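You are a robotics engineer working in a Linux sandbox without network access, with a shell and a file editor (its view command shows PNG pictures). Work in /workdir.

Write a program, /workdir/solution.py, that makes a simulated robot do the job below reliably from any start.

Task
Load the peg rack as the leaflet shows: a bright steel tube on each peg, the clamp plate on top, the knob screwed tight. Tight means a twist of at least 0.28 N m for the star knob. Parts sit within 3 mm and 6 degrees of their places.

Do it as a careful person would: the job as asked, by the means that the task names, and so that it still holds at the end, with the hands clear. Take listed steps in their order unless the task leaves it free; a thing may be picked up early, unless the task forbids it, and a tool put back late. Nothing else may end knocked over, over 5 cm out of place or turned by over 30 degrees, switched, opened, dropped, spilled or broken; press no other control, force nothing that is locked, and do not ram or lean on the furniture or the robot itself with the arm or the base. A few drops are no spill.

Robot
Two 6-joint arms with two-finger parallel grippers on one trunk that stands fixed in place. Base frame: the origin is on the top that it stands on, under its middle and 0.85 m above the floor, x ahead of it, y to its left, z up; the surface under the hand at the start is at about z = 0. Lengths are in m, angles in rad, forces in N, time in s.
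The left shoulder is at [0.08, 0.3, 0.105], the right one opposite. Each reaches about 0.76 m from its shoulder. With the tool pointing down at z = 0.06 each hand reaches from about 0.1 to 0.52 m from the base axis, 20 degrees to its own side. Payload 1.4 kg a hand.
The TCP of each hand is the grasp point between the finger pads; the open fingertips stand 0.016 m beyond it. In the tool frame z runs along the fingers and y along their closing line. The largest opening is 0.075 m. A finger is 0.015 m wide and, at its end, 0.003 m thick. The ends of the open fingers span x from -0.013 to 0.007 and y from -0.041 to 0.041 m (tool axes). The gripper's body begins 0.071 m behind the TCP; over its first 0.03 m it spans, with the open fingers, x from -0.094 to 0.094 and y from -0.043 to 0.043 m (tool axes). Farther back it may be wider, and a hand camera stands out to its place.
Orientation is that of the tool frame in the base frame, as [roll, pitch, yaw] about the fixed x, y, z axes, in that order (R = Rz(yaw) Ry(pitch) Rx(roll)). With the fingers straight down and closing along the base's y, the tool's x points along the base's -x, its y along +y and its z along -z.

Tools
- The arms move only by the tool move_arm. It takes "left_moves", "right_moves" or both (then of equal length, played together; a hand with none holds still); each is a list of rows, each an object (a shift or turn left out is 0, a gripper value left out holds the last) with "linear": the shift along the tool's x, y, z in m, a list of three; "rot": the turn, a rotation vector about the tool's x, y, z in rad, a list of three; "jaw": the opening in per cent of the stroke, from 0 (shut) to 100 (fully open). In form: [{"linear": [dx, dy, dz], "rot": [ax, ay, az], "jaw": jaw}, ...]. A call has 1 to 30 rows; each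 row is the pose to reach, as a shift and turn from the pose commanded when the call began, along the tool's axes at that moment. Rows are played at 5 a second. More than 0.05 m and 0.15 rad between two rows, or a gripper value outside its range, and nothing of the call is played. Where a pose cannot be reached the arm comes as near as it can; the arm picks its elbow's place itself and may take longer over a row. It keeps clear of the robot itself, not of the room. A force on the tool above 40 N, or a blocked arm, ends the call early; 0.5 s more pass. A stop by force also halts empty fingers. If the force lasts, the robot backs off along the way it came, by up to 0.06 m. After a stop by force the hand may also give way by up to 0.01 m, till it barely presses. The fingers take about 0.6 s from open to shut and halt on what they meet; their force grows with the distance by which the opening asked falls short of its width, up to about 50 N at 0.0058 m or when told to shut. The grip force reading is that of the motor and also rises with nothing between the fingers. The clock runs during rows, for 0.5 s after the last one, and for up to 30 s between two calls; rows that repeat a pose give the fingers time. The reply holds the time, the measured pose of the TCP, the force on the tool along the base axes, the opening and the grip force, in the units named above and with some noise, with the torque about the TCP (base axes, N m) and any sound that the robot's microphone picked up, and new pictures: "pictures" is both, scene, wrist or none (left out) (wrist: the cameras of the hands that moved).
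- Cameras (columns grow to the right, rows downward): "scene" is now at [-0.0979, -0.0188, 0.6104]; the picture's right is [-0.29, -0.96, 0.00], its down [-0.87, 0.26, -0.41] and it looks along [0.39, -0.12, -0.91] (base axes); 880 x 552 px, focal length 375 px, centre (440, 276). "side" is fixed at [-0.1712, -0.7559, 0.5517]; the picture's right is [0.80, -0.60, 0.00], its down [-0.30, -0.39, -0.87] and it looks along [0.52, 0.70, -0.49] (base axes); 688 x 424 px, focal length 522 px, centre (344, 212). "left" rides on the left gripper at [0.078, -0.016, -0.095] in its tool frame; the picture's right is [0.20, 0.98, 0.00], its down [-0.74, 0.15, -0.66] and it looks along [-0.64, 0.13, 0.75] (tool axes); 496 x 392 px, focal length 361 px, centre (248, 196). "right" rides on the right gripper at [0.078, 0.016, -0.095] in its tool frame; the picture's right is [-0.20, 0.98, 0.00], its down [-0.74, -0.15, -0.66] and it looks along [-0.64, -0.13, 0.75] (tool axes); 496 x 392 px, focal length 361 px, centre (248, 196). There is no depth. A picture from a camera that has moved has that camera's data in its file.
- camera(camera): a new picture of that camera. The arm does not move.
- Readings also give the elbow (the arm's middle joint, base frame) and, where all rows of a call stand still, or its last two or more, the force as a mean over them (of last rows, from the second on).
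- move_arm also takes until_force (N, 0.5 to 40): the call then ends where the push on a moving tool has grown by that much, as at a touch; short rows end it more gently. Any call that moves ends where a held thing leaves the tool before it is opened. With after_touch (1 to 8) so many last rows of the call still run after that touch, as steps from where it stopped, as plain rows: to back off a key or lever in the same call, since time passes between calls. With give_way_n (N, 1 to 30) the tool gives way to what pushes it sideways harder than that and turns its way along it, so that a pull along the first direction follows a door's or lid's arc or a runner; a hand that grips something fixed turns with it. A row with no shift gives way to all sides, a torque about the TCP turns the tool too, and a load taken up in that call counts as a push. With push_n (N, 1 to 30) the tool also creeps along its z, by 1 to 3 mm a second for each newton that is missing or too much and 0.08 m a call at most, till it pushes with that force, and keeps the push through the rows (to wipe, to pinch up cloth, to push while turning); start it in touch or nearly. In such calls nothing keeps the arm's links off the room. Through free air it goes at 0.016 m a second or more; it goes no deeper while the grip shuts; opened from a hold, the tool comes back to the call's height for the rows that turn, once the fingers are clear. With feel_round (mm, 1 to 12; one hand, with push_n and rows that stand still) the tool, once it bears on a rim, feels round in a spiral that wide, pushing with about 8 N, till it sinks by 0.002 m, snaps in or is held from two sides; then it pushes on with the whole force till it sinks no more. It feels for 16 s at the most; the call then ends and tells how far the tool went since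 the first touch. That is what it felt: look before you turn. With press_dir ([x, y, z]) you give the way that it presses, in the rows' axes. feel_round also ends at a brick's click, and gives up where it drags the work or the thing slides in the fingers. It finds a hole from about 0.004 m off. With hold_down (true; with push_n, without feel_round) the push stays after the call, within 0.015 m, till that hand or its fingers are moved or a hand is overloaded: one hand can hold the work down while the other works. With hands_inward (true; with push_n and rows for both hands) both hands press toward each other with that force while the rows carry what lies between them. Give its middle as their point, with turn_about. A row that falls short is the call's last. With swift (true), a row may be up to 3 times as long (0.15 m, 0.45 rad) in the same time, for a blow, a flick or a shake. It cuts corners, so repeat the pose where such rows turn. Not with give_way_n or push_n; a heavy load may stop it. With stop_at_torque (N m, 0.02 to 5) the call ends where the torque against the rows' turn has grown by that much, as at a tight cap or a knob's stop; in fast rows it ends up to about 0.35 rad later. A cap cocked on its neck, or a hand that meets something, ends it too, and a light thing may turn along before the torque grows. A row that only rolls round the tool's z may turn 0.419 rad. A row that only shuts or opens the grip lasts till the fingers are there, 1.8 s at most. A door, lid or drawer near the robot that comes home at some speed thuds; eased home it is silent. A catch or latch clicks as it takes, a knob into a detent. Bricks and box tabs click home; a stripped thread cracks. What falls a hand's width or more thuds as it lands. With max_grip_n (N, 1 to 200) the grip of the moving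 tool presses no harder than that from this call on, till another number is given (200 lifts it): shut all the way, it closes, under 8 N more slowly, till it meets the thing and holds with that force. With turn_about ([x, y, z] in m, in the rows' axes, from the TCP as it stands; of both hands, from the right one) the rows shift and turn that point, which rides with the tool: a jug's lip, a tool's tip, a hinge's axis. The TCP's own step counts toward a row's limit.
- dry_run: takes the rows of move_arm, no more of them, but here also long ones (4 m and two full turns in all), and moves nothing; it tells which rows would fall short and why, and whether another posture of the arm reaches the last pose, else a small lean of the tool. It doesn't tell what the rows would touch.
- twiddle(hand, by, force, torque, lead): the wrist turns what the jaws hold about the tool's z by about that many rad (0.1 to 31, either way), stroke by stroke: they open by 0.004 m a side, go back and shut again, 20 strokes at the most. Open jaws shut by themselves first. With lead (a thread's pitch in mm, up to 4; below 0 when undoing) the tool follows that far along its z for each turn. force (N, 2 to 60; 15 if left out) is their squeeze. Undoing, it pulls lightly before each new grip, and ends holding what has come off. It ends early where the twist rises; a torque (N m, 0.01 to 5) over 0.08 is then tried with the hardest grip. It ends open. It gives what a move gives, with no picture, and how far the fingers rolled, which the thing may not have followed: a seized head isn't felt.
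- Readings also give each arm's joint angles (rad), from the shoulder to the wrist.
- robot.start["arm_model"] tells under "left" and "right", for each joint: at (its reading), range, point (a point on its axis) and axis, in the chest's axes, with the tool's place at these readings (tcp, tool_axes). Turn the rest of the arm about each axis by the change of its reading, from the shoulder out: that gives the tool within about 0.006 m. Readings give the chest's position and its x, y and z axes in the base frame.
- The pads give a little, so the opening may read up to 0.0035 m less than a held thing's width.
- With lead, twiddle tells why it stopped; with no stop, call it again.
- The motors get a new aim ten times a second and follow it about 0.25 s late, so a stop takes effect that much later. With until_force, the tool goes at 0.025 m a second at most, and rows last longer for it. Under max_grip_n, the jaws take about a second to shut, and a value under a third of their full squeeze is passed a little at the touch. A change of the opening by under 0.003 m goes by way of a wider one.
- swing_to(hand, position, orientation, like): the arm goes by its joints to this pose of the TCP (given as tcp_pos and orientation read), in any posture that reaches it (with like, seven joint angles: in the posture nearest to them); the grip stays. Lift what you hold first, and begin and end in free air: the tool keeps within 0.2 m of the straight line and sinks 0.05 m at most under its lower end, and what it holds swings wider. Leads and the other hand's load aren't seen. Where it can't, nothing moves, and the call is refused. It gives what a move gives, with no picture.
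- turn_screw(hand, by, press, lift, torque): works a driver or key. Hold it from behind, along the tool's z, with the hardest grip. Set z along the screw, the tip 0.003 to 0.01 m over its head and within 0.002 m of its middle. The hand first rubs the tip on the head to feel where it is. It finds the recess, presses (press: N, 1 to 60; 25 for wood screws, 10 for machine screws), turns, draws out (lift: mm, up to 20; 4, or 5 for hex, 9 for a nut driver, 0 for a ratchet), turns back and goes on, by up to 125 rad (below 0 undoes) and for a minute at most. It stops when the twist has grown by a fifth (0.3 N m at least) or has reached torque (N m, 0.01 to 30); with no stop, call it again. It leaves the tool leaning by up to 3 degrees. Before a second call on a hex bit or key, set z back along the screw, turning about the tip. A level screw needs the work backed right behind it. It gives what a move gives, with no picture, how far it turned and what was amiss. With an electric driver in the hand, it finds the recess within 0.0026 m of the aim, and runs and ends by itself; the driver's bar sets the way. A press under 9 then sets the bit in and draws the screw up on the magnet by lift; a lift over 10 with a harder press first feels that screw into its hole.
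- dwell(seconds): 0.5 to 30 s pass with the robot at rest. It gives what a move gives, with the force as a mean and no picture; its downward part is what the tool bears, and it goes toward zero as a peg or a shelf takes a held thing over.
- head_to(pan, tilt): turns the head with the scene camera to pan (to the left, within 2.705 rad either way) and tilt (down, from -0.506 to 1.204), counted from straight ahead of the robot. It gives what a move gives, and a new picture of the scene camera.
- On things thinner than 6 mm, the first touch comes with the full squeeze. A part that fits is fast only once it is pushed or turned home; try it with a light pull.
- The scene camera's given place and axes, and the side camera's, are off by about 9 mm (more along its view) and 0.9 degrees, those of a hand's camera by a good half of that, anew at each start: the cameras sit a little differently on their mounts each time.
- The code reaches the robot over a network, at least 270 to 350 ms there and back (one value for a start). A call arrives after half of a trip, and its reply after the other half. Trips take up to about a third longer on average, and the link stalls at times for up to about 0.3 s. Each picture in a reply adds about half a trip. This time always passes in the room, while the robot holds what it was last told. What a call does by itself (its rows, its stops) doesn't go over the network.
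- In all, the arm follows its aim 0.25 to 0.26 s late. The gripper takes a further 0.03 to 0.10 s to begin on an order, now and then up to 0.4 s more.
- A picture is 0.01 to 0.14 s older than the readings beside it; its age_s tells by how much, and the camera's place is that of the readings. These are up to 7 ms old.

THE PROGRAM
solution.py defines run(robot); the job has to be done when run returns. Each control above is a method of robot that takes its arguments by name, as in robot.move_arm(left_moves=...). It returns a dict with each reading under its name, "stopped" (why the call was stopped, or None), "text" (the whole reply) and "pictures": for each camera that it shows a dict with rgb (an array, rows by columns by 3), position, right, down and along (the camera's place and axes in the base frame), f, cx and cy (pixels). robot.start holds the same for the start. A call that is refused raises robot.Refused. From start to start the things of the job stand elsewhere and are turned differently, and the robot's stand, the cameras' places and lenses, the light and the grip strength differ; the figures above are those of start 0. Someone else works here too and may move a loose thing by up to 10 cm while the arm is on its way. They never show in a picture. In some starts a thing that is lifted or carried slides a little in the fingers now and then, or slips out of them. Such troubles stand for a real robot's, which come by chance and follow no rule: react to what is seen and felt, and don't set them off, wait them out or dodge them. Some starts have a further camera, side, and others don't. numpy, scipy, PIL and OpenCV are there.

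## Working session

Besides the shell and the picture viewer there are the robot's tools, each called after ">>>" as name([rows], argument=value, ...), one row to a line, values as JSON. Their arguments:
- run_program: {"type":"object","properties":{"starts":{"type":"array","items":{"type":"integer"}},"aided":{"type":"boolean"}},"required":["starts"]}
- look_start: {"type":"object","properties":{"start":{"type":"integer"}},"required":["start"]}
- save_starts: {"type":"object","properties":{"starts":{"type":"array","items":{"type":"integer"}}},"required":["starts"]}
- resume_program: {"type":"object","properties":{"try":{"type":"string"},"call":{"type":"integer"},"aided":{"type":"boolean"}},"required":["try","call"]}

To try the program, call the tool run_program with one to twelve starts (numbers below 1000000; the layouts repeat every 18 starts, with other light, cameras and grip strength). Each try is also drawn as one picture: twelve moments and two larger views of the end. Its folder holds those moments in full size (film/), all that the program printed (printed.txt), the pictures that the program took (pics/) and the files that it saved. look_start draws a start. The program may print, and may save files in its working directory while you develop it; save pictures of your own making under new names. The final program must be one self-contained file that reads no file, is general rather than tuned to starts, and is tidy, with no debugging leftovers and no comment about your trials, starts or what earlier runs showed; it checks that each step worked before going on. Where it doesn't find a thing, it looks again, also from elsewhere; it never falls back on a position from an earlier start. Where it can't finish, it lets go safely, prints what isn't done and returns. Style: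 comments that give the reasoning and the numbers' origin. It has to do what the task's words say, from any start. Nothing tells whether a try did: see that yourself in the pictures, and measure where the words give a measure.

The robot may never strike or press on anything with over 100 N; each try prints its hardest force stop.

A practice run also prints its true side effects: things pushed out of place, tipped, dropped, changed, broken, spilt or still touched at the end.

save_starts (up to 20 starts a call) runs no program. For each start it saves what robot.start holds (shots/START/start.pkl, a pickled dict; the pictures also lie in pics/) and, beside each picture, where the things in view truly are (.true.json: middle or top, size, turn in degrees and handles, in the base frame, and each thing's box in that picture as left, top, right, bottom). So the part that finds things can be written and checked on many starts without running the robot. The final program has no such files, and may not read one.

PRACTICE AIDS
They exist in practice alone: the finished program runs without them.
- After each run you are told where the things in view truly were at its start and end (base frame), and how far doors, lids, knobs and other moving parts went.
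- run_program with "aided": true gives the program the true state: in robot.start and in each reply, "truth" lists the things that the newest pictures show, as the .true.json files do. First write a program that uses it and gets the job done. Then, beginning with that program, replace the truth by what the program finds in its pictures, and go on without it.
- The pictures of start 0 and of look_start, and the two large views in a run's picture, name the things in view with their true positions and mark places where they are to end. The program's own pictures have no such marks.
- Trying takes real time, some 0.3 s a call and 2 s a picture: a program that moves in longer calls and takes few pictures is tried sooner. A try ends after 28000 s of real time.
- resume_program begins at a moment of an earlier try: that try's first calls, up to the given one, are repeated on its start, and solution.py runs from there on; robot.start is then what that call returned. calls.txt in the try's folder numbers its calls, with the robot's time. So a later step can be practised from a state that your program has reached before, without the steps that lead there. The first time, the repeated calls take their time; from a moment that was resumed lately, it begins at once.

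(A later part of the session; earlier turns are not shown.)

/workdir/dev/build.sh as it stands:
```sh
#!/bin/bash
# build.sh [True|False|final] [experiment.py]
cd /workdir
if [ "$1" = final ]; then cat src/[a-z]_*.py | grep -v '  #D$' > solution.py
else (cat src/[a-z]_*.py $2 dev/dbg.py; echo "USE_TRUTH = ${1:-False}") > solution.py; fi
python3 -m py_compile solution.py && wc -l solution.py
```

```bash
cd /workdir; cat src/g_job.py
```

```text
# ------------------------------------------------------------------------------------ the job

PLATE_FOOT = DISC_TOP + TUBE.height - 0.010   # the plugs under its pads reach 10 mm into the tubes
KNOB_FOOT = PLATE_FOOT + PLATE.height
LEAD_IN = 0.007   # the knob slides this far over the stud before its thread begins
PITCH = 0.0015
SEATED = 0.005    # the hand cameras tell a part's height to 2 mm; one that has caught is 9 mm or more up
# Twists in N m, over what the wrist reads while the knob runs free. Once the knob is down they
# grow by TWIST_RATE for each radian. The task asks for 0.28, and from 0.7 on the loose rack turns.
TWIST_ENOUGH, TWIST_AIM, TWIST_RATE = 0.40, 0.52, 1.6
PATIENCE = 20   # setbacks after which the job is given up


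class Job:
    def __init__(self, robot):
        self.robot, self.bench = robot, Bench()
        self.arms = [Arm(robot, "left"), Arm(robot, "right")]
        self.head_mount = np.eye(4)
        self.twists, self.tight = [], False

    # Looking over the bench

    def travel(self, arm, goal, gap=None, look=False):
        if arm.parked:   # a stop of the other arm has also reset this one's commanded pose
            arm.take_over()
        arm.offset, arm.refuge = np.zeros(6), None
        path = route(self.bench, arm, goal, max(gap or 0, arm.gap))
        arm.move(path, gap, rest=2 if look else 0, look=look)

    def park(self, *arms):
        for arm in arms:
            if not arm.parked:
                self.travel(arm, PARK)

    def make_way(self, arm):
        self.park(*(other for other in self.arms if other is not arm))

    def begin(self):
        """Raises both hands straight out of whatever they hang over, folds the arms back, and
        finds the kit."""
        for arm in self.arms:
            raised = arm.q - [0, 0.35, 0, 0.2, 0, 0]
            arm.move(np.r_[np.linspace(arm.q, raised, 7), np.linspace(raised, PARK, 16)], STROKE, look=True)
            arm.find_mount(View(arm.reply["pictures"][arm.hand]))   # against the plain ceiling
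        pan = self.robot.start["head pan, tilt"][0]
        for turned in (0, -0.4, 0.4, -0.8, 0.8):
            mount = self.bench.find_kit(self.head_view(pan + turned))
            if mount is not None:
                self.head_mount = mount
                return
        raise Setback("the rack was not found")

    def head_view(self, pan):
        view = View(self.robot.head_to(pan=float(pan), tilt=1.05)["pictures"]["scene"])
        view.pose = view.pose @ self.head_mount
        for arm in self.arms:
            arm.mask(view)
        return view

    def survey(self):
        """Looks where the loose parts and everything else stand now. Returns the picture."""
        bench = self.bench
        self.park(*self.arms)
        view = self.head_view(np.arctan2(bench.rack.place[Y], bench.rack.place[X] + 0.15))
        robot = ~view.free
        bench.follow_rack(view)
        bench.update(bench.look_over(view))
        log('survey',[(t.kind.name[:2]+'L'*(not t.standing)+'!'*t.sure,t.place.round(3),round(getattr(t,'score',1),2)) for t in bench.loose])  #D
        shot('survey',view,[t.shape for t in bench.loose],[inv(view.pose)@t.T for t in bench.loose])  #D
        bench.map_clutter(view, robot)
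        return view

    def look_down(self, place):
        """Takes a picture of a place with a hand camera, from high up. Returns its arm, if any can."""
        for arm in sorted(self.arms, key=lambda arm: (len(arm.viewpoints) < 3) * 0.1 + norm(arm.foot[:3, 3] - place)):
            if viewpoint(self.bench, arm, place) is not None:
                self.calibrate(arm)
                q = viewpoint(self.bench, arm, place)
                if q is not None:
                    self.travel(arm, q, STROKE, look=True)
                    return arm

    def scan(self, kind, overview):
        """Searches with the hand cameras for a part that the head does not see, beginning where
        the head's view is blocked."""
        bench = self.bench
        places = np.mgrid[0.1:0.47:0.04, -0.46:0.47:0.04, 0:1].reshape(3, -1).T + [0, bench.rack.place[Y], 0.02]
        places = places[within_reach(places) & (clearances(bench, places[:, None], np.zeros(1)).min(1) > 0)]
        places = places[np.argsort(overview.shows(overview.project(places)), kind="stable")]
        while len(places) and not bench.parts(kind):
            arm, places = self.look_down(places[0]), places[1:]
            if arm:
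                view = arm.view()
                near = norm(places - view.pose[:3, 3], axis=1) < 0.4
                places = places[~(near & view.shows(view.project(places)))]
                found = [thing for thing in bench.look_over(view) if thing.kind is kind]
                log('scan',arm.hand,len(places),[(t.place.round(3),round(t.score,2)) for t in found])  #D
                shot('scan',view,[t.shape for t in found],[inv(view.pose)@t.T for t in found])  #D
                bench.loose += [Thing(kind, thing.T, sure=True) for thing in found]

    def find(self, kind, overview):
        """Returns the parts of a kind that are known well enough to go for them.

        From the head a shadow may pass for a lying tube, and it is hard to tell how the knob rests.
        So those are first looked at from above, as is anything faint if there is nothing better.
        """
        bench = self.bench
        ready = [thing for thing in bench.parts(kind) if thing.sure or (thing.standing and kind is not KNOB)]
        if ready:
            return ready
        for faint in (False, True):
            if faint and not bench.parts(kind):
                bench.loose += bench.find(overview, kind, 2, POSSIBLE)
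            for thing in bench.parts(kind):
                arm = not thing.sure and self.look_down(thing.place)
                if arm and not self.find_again(arm, thing):
                    bench.loose.remove(thing)
        self.scan(kind, overview)
        return bench.parts(kind)

    # Looking at the rack with a hand camera

    def sight(self, arm, view, part=None):
        """Fits the rack and what is on it to a hand camera's picture, which calibrates the arm.

        It also measures how high the given mounted part sits. Returns whether all that is seen,
        or None if too little of the rack is in view to tell.
        """
        things = [thing for thing in [self.bench.rack] + self.bench.mounted if thing is not part]
        shapes = [thing.kind.shapes[0] for thing in things + [part or arm.load] if thing]
        prior = spread([1] * 6, 0.0005, 0.0005, 0.004, 0.01, 0.01, 0.3)

        def poses(x):
            back = inv(view.pose @ nudge(x))
            extra = [back @ part.moved(x[6:])] if part else [inv(arm.mount()) @ arm.load.T] if arm.load else []
            return [back @ thing.T for thing in things] + extra

        def fit(search):
            start = np.zeros(12)
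            if search:
                slid, _ = view.slide(view.edges(shapes[:len(things)], poses(start)), 75, 3)
                start[3:5] = slid[1] / view.focal, -slid[0] / view.focal
            if part:
                guesses = [np.r_[start[:8], z, 0, 0, spin] for z, spin in product(np.arange(-4, 13, 2) * MM, part.kind.spins)]
                start = max(guesses, key=lambda x: view.slide(view.edges(shapes[-1:], poses(x)[-1:]), 2, 2)[1] - 3 * abs(x[8]))
            prior[:6, :6] = arm.prior(arm.camera)
            x, covariance, borne, seen = view.fit(shapes, poses, prior, start, (8, 6, 4, 3, 2, 1.5, 1, 1))
            log('sight',arm.hand,'x',(x[:12 if part else 6]*1000).round(1),'n',borne.astype(int),(borne/np.maximum(seen,1)).round(2))  #D
            P=part or arm.load; shot('sight',view,shapes,poses(x),(arm.mount(),arm.gap,arm.q,things,P and P.kind.name,P and (P.T if part else arm.grasp.T),not part))  #D
            rack_share = borne[:len(things)].sum() / max(seen[:len(things)].sum(), 60)
            return x, covariance, rack_share, borne[-1] / max(seen[-1], 10)

        if np.sum(view.edges(shapes, poses(np.zeros(12))).body < len(things)) < 60:
            return None
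        x, covariance, rack_share, part_share = fit(search=len(arm.viewpoints) < 3)
        if rack_share < 0.55:   # the rack may have been pushed
            arm.doubt = arm.doubt + UNCALIBRATED / 4
            x, covariance, rack_share, part_share = fit(search=True)
        if rack_share < 0.5:
            return False
        arm.learn(arm.camera, x[:6], covariance[:6, :6])
        if part and part_share > 0.45:
            part.T = part.moved(x[6:])
        return not part or bool(part_share > 0.45)

    def view_rack(self, arm, part=None):
        """Looks at the rack from a new side. Returns whether it is seen, with the part on it."""
        q = viewpoint(self.bench, arm, self.bench.rack.place + [0, 0, 0.06 if self.bench.mounted else 0.03])
        if q is None:
            raise Setback(f"the {arm.hand} hand cannot get a view of the rack")
        self.travel(arm, q, STROKE, look=True)
        if self.sight(arm, arm.view(), part):
            arm.viewpoints.append(q)
            return True
        arm.failures.append(q)
        return False

    def calibrate(self, arm):
        """Three views of the rack from unlike postures tell the arm's errors apart."""
        self.make_way(arm)
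        while len(arm.viewpoints) < 3:
            if not self.view_rack(arm):
                raise Setback(f"the {arm.hand} camera does not make out the rack")

    def confirm(self, arm, part, within):
        """Checks, if need be from other sides, that a mounted part is there, and no more than so
        far over its place."""
        place = part.T
        if not (self.sight(arm, arm.view(), part) or any(self.view_rack(arm, part) for _ in range(2))):
            self.bench.mounted.remove(part)
            raise Setback(f"the {part.kind.name} is not seen on the rack")
        log('seated',((part.T-place)[:3,3]*1000).round(1))  #D
        excess, part.T = part.place[Z] - place[Z, 3], place
        if excess > within:
            raise Setback(f"the {part.kind.name} sits {excess / MM:.0f} mm too high")
        part.sure = True

    # Taking a part

    def find_again(self, arm, thing):
        """Measures the thing, and what stands round it, in the hand camera's picture. Returns
        whether it is there."""
        bench, view = self.bench, arm.view()
        eye, own = view.pose[:3, 3], view.silhouette(thing, 12)
        for other in [bench.rack] + bench.mounted:   # a part that has fallen may lie before them
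            behind = other is bench.rack or norm(other.place - eye) > norm(thing.place - eye)
            view.hide(view.silhouette(other, 1) & ~(own & behind))
        near = [other for other in bench.loose if norm(other.place - thing.place) < 0.08]
        for other in sorted(near, key=lambda other: norm(other.place - eye)):
            if other is thing or view.shows(view.project(other.place[None]))[0]:
                # 36 pixels are about half a tube's width.
                candidates = bench.spot(view, other.kind, other.kind.rests, [other.place], 36, 2)
                least = POSSIBLE if other is thing and not thing.standing else LIKELY
                seen = bench.pick_out(view, candidates + [Thing(other.kind, other.T.copy(), other.sure)], 1, 2, least)
                log('again',other is thing,[(round(s.score,2),((s.place-other.place)*1000).round(1),s.T[:3,2].round(2)) for s in seen])  #D
                if other is thing: shot('again',view,[s.shape for s in seen],[inv(view.pose)@s.T for s in seen],(arm.mount(),arm.gap,arm.q,thing,bench.board))  #D
                if seen:
                    other.T, other.sure = seen[0].T, True
                elif other is thing:
                    thing.sure = False
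                    bench.blanks.append(thing)
        return thing.sure

    def approach(self, plan):
        """Brings the open fingers round the plan's part. Returns the plan as it was adapted."""
        bench, arm, thing, kind, stood = self.bench, plan.arm, plan.thing, plan.thing.kind, plan.thing.standing
        self.travel(arm, plan.over_part, kind.width + 0.012, look=True)
        for looks in range(6):
            if not self.find_again(arm, thing) or thing.standing != stood:
                raise Setback(f"the {kind.name} is not as it was seen")
            plan = best_plan(bench, [arm], [thing], [plan.slot], arm.q)
            if plan is None:
                raise Setback(f"the {kind.name} cannot be gripped as it lies")
            tool = plan.frame @ plan.grip
            way = change(arm.tool(), tool @ shift(z=-CLOSE))
            log('replan',plan.info,(way*1000).round())  #D
            if norm(way[:3]) > 0.035 or norm(way[3:]) > 0.25:
                self.travel(arm, plan.over_part, look=True)
                continue
            # The fingers open as wide as keeps them clearest of both the part and its neighbours.
            gaps = kind.width + np.array([0.008, 0.012, 0.018, 0.026])
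            gap = gaps[np.argmin([posture_cost(bench, arm, tool @ shift(z=[0, -0.02]), gap)[0] for gap in gaps])]
            # Two looks are to agree. A lying tube's ends are faint, so in the end less has to do.
            last = looks > 0 and norm(way[:3]) < (0.005 if looks < 3 else 0.012)
            arm.settle(tool @ shift(z=-CLOSE), tool[:3, Z], 0.0012, 3, gap=gap, look=not last)
            if last:
                arm.refuge = tool @ shift(z=-APPROACH)
                arm.move(arm.line(tool, 0.006))
                log('at',gap,(change(tool,arm.tool())*1000).round(1))  #D
                if norm(change(tool, arm.tool())[:3]) > 0.012:   # a finger on the part would be 0.02 short
                    raise Setback(f"the fingers are held up on their way round the {kind.name}")
                return plan
        raise Setback(f"the {kind.name} does not stay where it is")

    def take(self, plan):
        """Picks the plan's part up. Returns the plan as it was adapted."""
        plan = self.approach(plan)
        arm, thing, kind = plan.arm, plan.thing, plan.thing.kind
        arm.move(gap=0, rest=2)
        log('grip',arm.gap,arm.reply[arm.hand+'_gripper_force'])  #D
        if not arm.grips(kind):
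            thing.sure = False
            raise Setback(f"the fingers missed the {kind.name}")
        # Shutting has centred the part and squared it to the fingers; it keeps its spin.
        held = inv(arm.tool()) @ plan.frame
        axis = held[:3, Z] * [1, 0, 1]
        held = nudge(np.r_[0, -held[Y, 3], 0, np.cross(held[:3, Z], axis / norm(axis))]) @ held
        held[Y, 3] = 0
        if kind is PLATE or (kind is KNOB and thing.standing):
            held = held @ inv(plan.frame) @ thing.T
        self.bench.loose.remove(thing)
        arm.load, arm.grasp, arm.source = Thing(kind, held), Thing(kind, held), arm.tool()
        arm.refuge = shift(z=LIFT) @ arm.source
        arm.move(arm.line(arm.refuge, 0.012), rest=0)
        if not arm.grips(kind):
            raise Setback(f"the {kind.name} slipped out")
        return plan

    # Putting it down

    def put(self, plan):
        """Carries the held part to the slot and lowers it there, with a few newtons at the end."""
        arm, slot, part = plan.arm, plan.slot, plan.arm.load

        def tool_at(height):
            now = inv(slot.T) @ arm.tool() @ part.T
            spin, step = np.arctan2(now[Y, X] - now[X, Y], now[X, X] + now[Y, Y]), 2 * np.pi / slot.spins
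            if slot.spins < len(SPINS):
                spin = np.round(spin / step) * step
            return shift(z=height) @ slot.T @ turn(Z, spin) @ inv(part.T)

        def height():
            return (arm.tool() @ part.T)[Z, 3] - slot.T[Z, 3]

        def look():
            view = arm.view()
            if not arm.grips(part.kind):
                raise Setback(f"the {part.kind.name} slipped out")
            seen = arm.measure_load(view)
            if not seen or not slot.on_rack: shot('load',view,arm.load.kind.shapes[:1],[inv(arm.mount())@arm.load.T])  #D
            if slot.on_rack and (not seen or self.sight(arm, view) is False):
                raise Setback(f"the {arm.hand} camera does not make out both rack and {part.kind.name}")

        # Over the rack the part comes in above the tops of the tubes.
        self.travel(arm, arm.above(plan.over_slot, 0.035 * slot.on_rack), look=True)
        # If it catches, it is tried again a little to either side, first along the camera's view,
        # which is what the pictures tell least well.
        for aside in np.array([(0, 0), (0, 0), (1.5, 0), (-1.5, 0), (0, 1.5), (0, -1.5), (3, 0), (-3, 0)]) * MM:
            look()
            if slot.on_rack:
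                arm.settle(tool_at(slot.entry + 0.005), PLUMB, 0.002, 2, look=True)
                look()
            top, arm.refuge = tool_at(slot.entry + (0.004 if slot.on_rack else 0.01)), tool_at(slot.hover)
            top[:2, 3] += top[:2, :2] @ aside
            arm.settle(top, PLUMB, 0.0007 if slot.on_rack else 0.003)
            log('over',((arm.tool()-top)[:3,3]*1000).round(1))  #D
            for depth in (slot.entry - 0.012, -0.004) if slot.entry > 0.015 else (-0.004,):
                arm.move(arm.line(shift(z=depth + slot.T[Z, 3] - (top @ part.T)[Z, 3]) @ top, 0.004))
                log('down',round(depth,3),round(height(),4),((arm.tool()-top)[:3,3]*1000).round(1),arm.reply[arm.hand+'_ft_force'])  #D
                if height() > depth + 0.008:
                    break
            if not arm.grips(part.kind):
                raise Setback(f"the {part.kind.name} slipped out")
            if height() < part.kind.seated or not slot.on_rack:
                return
            self.withdraw(arm)
        raise Setback(f"the {part.kind.name} does not go on")

    def release(self, arm):
        """Lets the part go and rises from it."""
        arm.move(gap=arm.load.kind.width + 0.008, rest=3)
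        arm.load = None
        self.withdraw(arm)

    def open_slots(self):
        """Where the part may go that the leaflet asks for next."""
        bench, rack = self.bench, self.bench.rack.T
        if bench.missing(TUBE):
            entry = PEG_TOP - DISC_TOP
            seats = [Thing(TUBE, rack @ shift(*peg * MM, DISC_TOP + TUBE.height / 2)) for peg in PEGS]
            return [Slot(TUBE, seat.T, entry, entry + 0.012, tilt=0.35) for seat in seats if not among(seat, bench.mounted)]
        if bench.missing(PLATE):
            entry = STUD_TOP - PLATE_FOOT - 0.008
            return [Slot(PLATE, rack @ shift(z=PLATE_FOOT + PLATE.height / 2), entry, entry + 0.012, spins=6)]
        return [Slot(KNOB, rack @ shift(z=STUD_TOP - LEAD_IN + KNOB.height / 2), LEAD_IN, LEAD_IN + 0.008, tilt=0.1)]

    def round(self):
        """Looks over the bench and brings one part to the rack, or nearer to it."""
        bench = self.bench
        overview = self.survey()
        if not bench.missing(KNOB):
            return self.screw(self.back_to_knob())
        if bench.mounted and not bench.mounted[-1].sure:
            arm = min(self.arms, key=lambda arm: -len(arm.viewpoints))
            self.view_rack(arm)
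            return self.confirm(arm, bench.mounted[-1], SEATED)
        kind = self.open_slots()[0].kind
        things = self.find(kind, overview)
        if not things:
            bench.blanks = []
            raise Setback(f"no {kind.name} was found")
        plan = choose(bench, self.arms, things, self.open_slots())
        while plan and len(plan.arm.viewpoints) < 3:
            self.calibrate(plan.arm)
            plan = choose(bench, self.arms, things, self.open_slots())
        if plan is None:   # perhaps it was seen wrongly, so it is sought anew
            bench.blanks += things
            bench.loose = [thing for thing in bench.loose if thing not in things]
            raise Setback(f"no hand can bring the {kind.name} to the rack")
        arm, slot = plan.arm, plan.slot
        log('PLAN',kind.name,arm.hand,plan.thing.place.round(3),plan.thing.T[:3,2].round(1),'->',slot.on_rack,slot.T[:3,3].round(3),slot.T[:3,2].round(1),plan.info,plan.over_part.round(2),plan.over_slot.round(2))  #D
        self.make_way(arm)
        self.put(self.take(plan))
        if not slot.on_rack:
            bench.loose.append(Thing(kind, slot.T, sure=True))
            return self.release(arm)
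        bench.mounted.append(Thing(kind, slot.T))
        arm.source = None
        if kind is KNOB:
            return self.screw(arm)
        self.release(arm)
        self.confirm(arm, bench.mounted[-1], SEATED)

    # Screwing the knob down

    def about_stud(self, angle, sink=0.0):
        """The motion that turns something clockwise about the stud and lowers it."""
        rack = self.bench.rack.T
        return rack @ shift(z=-sink) @ turn(Z, -angle) @ inv(rack)

    def stroke(self, arm):
        """Turns the gripped knob as far as the wrist can. Returns whether it has come tight.

        The robot's own stop on torque is set off by the joints' friction, so the turn is made in
        steps, each so short that it could not take the twist past TWIST_AIM.
        """
        def excess(reading):
            return max(reading - min(np.median(self.twists), 0.25), 0)

        start, angle, strained = arm.tool(arm.aim), 0.0, 0.0
        while True:
            # After a new grip the twist is soon back where it was, so the last few steps count.
            step = (TWIST_AIM - min(max(map(excess, self.twists[-4:]), default=0), TWIST_ENOUGH)) / TWIST_RATE
            angle += step
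            goal = self.about_stud(angle, PITCH * angle / (2 * np.pi)) @ start
            if np.isnan(arm.solve(goal)).any():
                return False
            arm.refuge = shift(z=0.03) @ goal
            arm.move([arm.solve(goal)])
            self.twists.append(-arm.tool()[:3, Z] @ arm.reply[arm.hand + "_ft_torque"])
            twist = excess(self.twists[-1])
            if twist > .1: st(arm,'twist %.2f'%twist)  #D
            if twist > TWIST_ENOUGH:
                return True
            strained = strained + step if twist > 0.15 else 0
            if strained > 1:
                raise Setback("the rack turns with the knob")

    def regrip(self, arm, seat):
        """Turns the open hand back round the knob as far as the wrist goes, and grips it anew.

        The fingers are long enough to hold it at any height of its way down, so the hand always
        grips a little over its final seat.
        """
        arm.load = None
        arm.move(gap=KNOB.width + 0.016, rest=3)
        across = arm.tool()[:2, Y]
        grip = shift(*seat[:3, 3]) @ turn(Z, np.arctan2(-across[X], across[Y])) @ shift(z=0.003) @ grips(KNOB)[0]
        way_back = arm.solve(self.about_stud(-0.12 * np.arange(40)) @ grip, 0.04)
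        able = np.isfinite(way_back[:, 0])
        if not able[:4].any():
            raise Setback(f"the {arm.hand} hand cannot turn round the star knob")
        first = able.argmax()
        arm.move(way_back[first:][np.logical_and.accumulate(able[first:])], rest=0)
        arm.refuge = shift(z=0.03) @ arm.tool(arm.aim)
        arm.settle(arm.tool(arm.aim), PLUMB, 0.0015, 2)
        arm.move(gap=0, rest=2)
        if not arm.grips(KNOB):
            raise Setback("the fingers missed the star knob")
        arm.load, arm.source = Thing(KNOB, inv(arm.tool()) @ seat), None

    def screw(self, arm):
        """Screws the knob down stroke by stroke. The hand holds it or is round it to begin with."""
        knob = self.bench.mounted[-1]
        knob.T = self.bench.rack.T @ shift(z=KNOB_FOOT + KNOB.height / 2)
        for _ in range(30):   # its six turns take about ten
            tight = arm.load and self.stroke(arm)
            arm.unwind()
            if tight:
                break
            self.regrip(arm, knob.T)
        else:
            raise Setback("the star knob does not come tight")
        self.release(arm)
        self.confirm(arm, knob, SEATED)   # or else it has bound on its way
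        self.tight = True

    def back_to_knob(self):
        """Checks that the knob still sits on the stud, and brings a hand round it. Returns its arm."""
        slot = self.open_slots()[0]
        arm = min(self.arms, key=lambda arm: slot.options(self.bench, arm)[0].min())
        self.calibrate(arm)
        self.view_rack(arm)
        self.confirm(arm, self.bench.mounted[-1], np.inf)
        cost, q = self.open_slots()[0].options(self.bench, arm)
        if np.isinf(cost.min()):
            raise Setback("no hand can turn the star knob")
        over = q.reshape(-1, 6)[cost.argmin()]
        self.travel(arm, arm.above(over, 0.02), KNOB.width + 0.016, look=True)
        if self.sight(arm, arm.view()) is False:
            raise Setback(f"the {arm.hand} camera does not make out the rack")
        arm.refuge = arm.tool(arm.aim)
        arm.move(arm.line(shift(z=-slot.hover) @ arm.tool(over)))
        return arm

    # When something has gone wrong

    def withdraw(self, arm):
        """Draws a hand back from close work."""
        refuge, arm.refuge = arm.refuge, None
        if refuge is not None:
            if np.isfinite(arm.solve(refuge)).all():
                arm.move(arm.line(refuge), rest=2, look=True)
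            else:
                self.rise(arm, refuge[Z, 3])

    def rise(self, arm, height):
        """Raises the tool to this height, if it is lower."""
        rise = height - arm.tool(arm.aim)[Z, 3]
        if rise > 0:
            arm.move([arm.above(arm.aim, rise * share) for share in np.linspace(0, 1, 7)[1:]], rest=2, look=True)

    def recover(self, arm):
        """Leaves the hand empty and over all parts. A part goes back to where it was taken from."""
        if arm.load and arm.source is not None:
            source, held = Thing(arm.load.kind, arm.source @ arm.grasp.T), arm.tool() @ arm.load.T
            if not arm.grips(source.kind):   # it may have fallen straight into its place
                self.bench.mounted += [Thing(slot.kind, slot.T) for slot in self.open_slots()
                                       if norm((slot.T - held)[:2, 3]) < 0.02]
            else:
                self.withdraw(arm)
                tool = source.T @ inv(arm.load.T)   # the part may have slid in the fingers
                if np.isnan(arm.solve(shift(z=[0, LIFT]) @ tool)).any():
                    tool = arm.source
                self.travel(arm, arm.line(tool, start=shift(z=LIFT) @ tool)[0])
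                arm.move(arm.line(tool, 0.004))
                arm.refuge = tool @ shift(z=-APPROACH)
            self.bench.loose.append(source)
        arm.load = None
        arm.move(gap=max(arm.gap, TUBE.width) + 0.008, rest=4)
        self.withdraw(arm)
        self.rise(arm, 0.1)

    def set_down(self, arm):
        """The last resort for a part that cannot go back: it is lowered as far as there is room
        under it, and let go there."""
        arm.refuge, arm.source = arm.tool(arm.aim), None
        way = arm.solve(shift(z=-0.004 * np.arange(60)) @ arm.refuge)
        room = clearances(self.bench, *arm.balls(np.nan_to_num(way), arm.gap, load_balls(arm.load))).min(-1)
        arm.move(way[np.logical_and.accumulate(np.isfinite(way[:, 0]) & (room > 0))])
        self.recover(arm)


def run(robot):
    job = Job(robot)

    def attempt(step, *arguments):
        try:
            step(*arguments)
            return True
        except (Setback, robot.Refused) as setback:
            print("Setback:", setback)
            log('SETBACK',setback)  #D
            return False

    setbacks = 0 if attempt(job.begin) else PATIENCE
    for _ in range(60):
        if job.tight or setbacks >= PATIENCE:
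            break
        if not attempt(job.round):
            setbacks += 1
            for arm in job.arms:
                if not arm.parked:
                    if arm.load is None or arm.grips(arm.load.kind):   # a slip is no fault of the posture
                        arm.failures.append(arm.aim)
                    if not any(attempt(job.recover, arm) for _ in range(3)) and arm.load:
                        attempt(job.set_down, arm)
    for arm in job.arms:
        attempt(job.park, arm)
    left = [f"{job.bench.missing(kind)} {kind.name}" for kind in (TUBE, PLATE, KNOB) if job.bench.missing(kind)]
    if job.tight:
        print("The rack is loaded and the knob is tight.")
    else:
        print("Not done: the knob is not tight." + (" Not on the rack: " + ", ".join(left) if left else ""))
```

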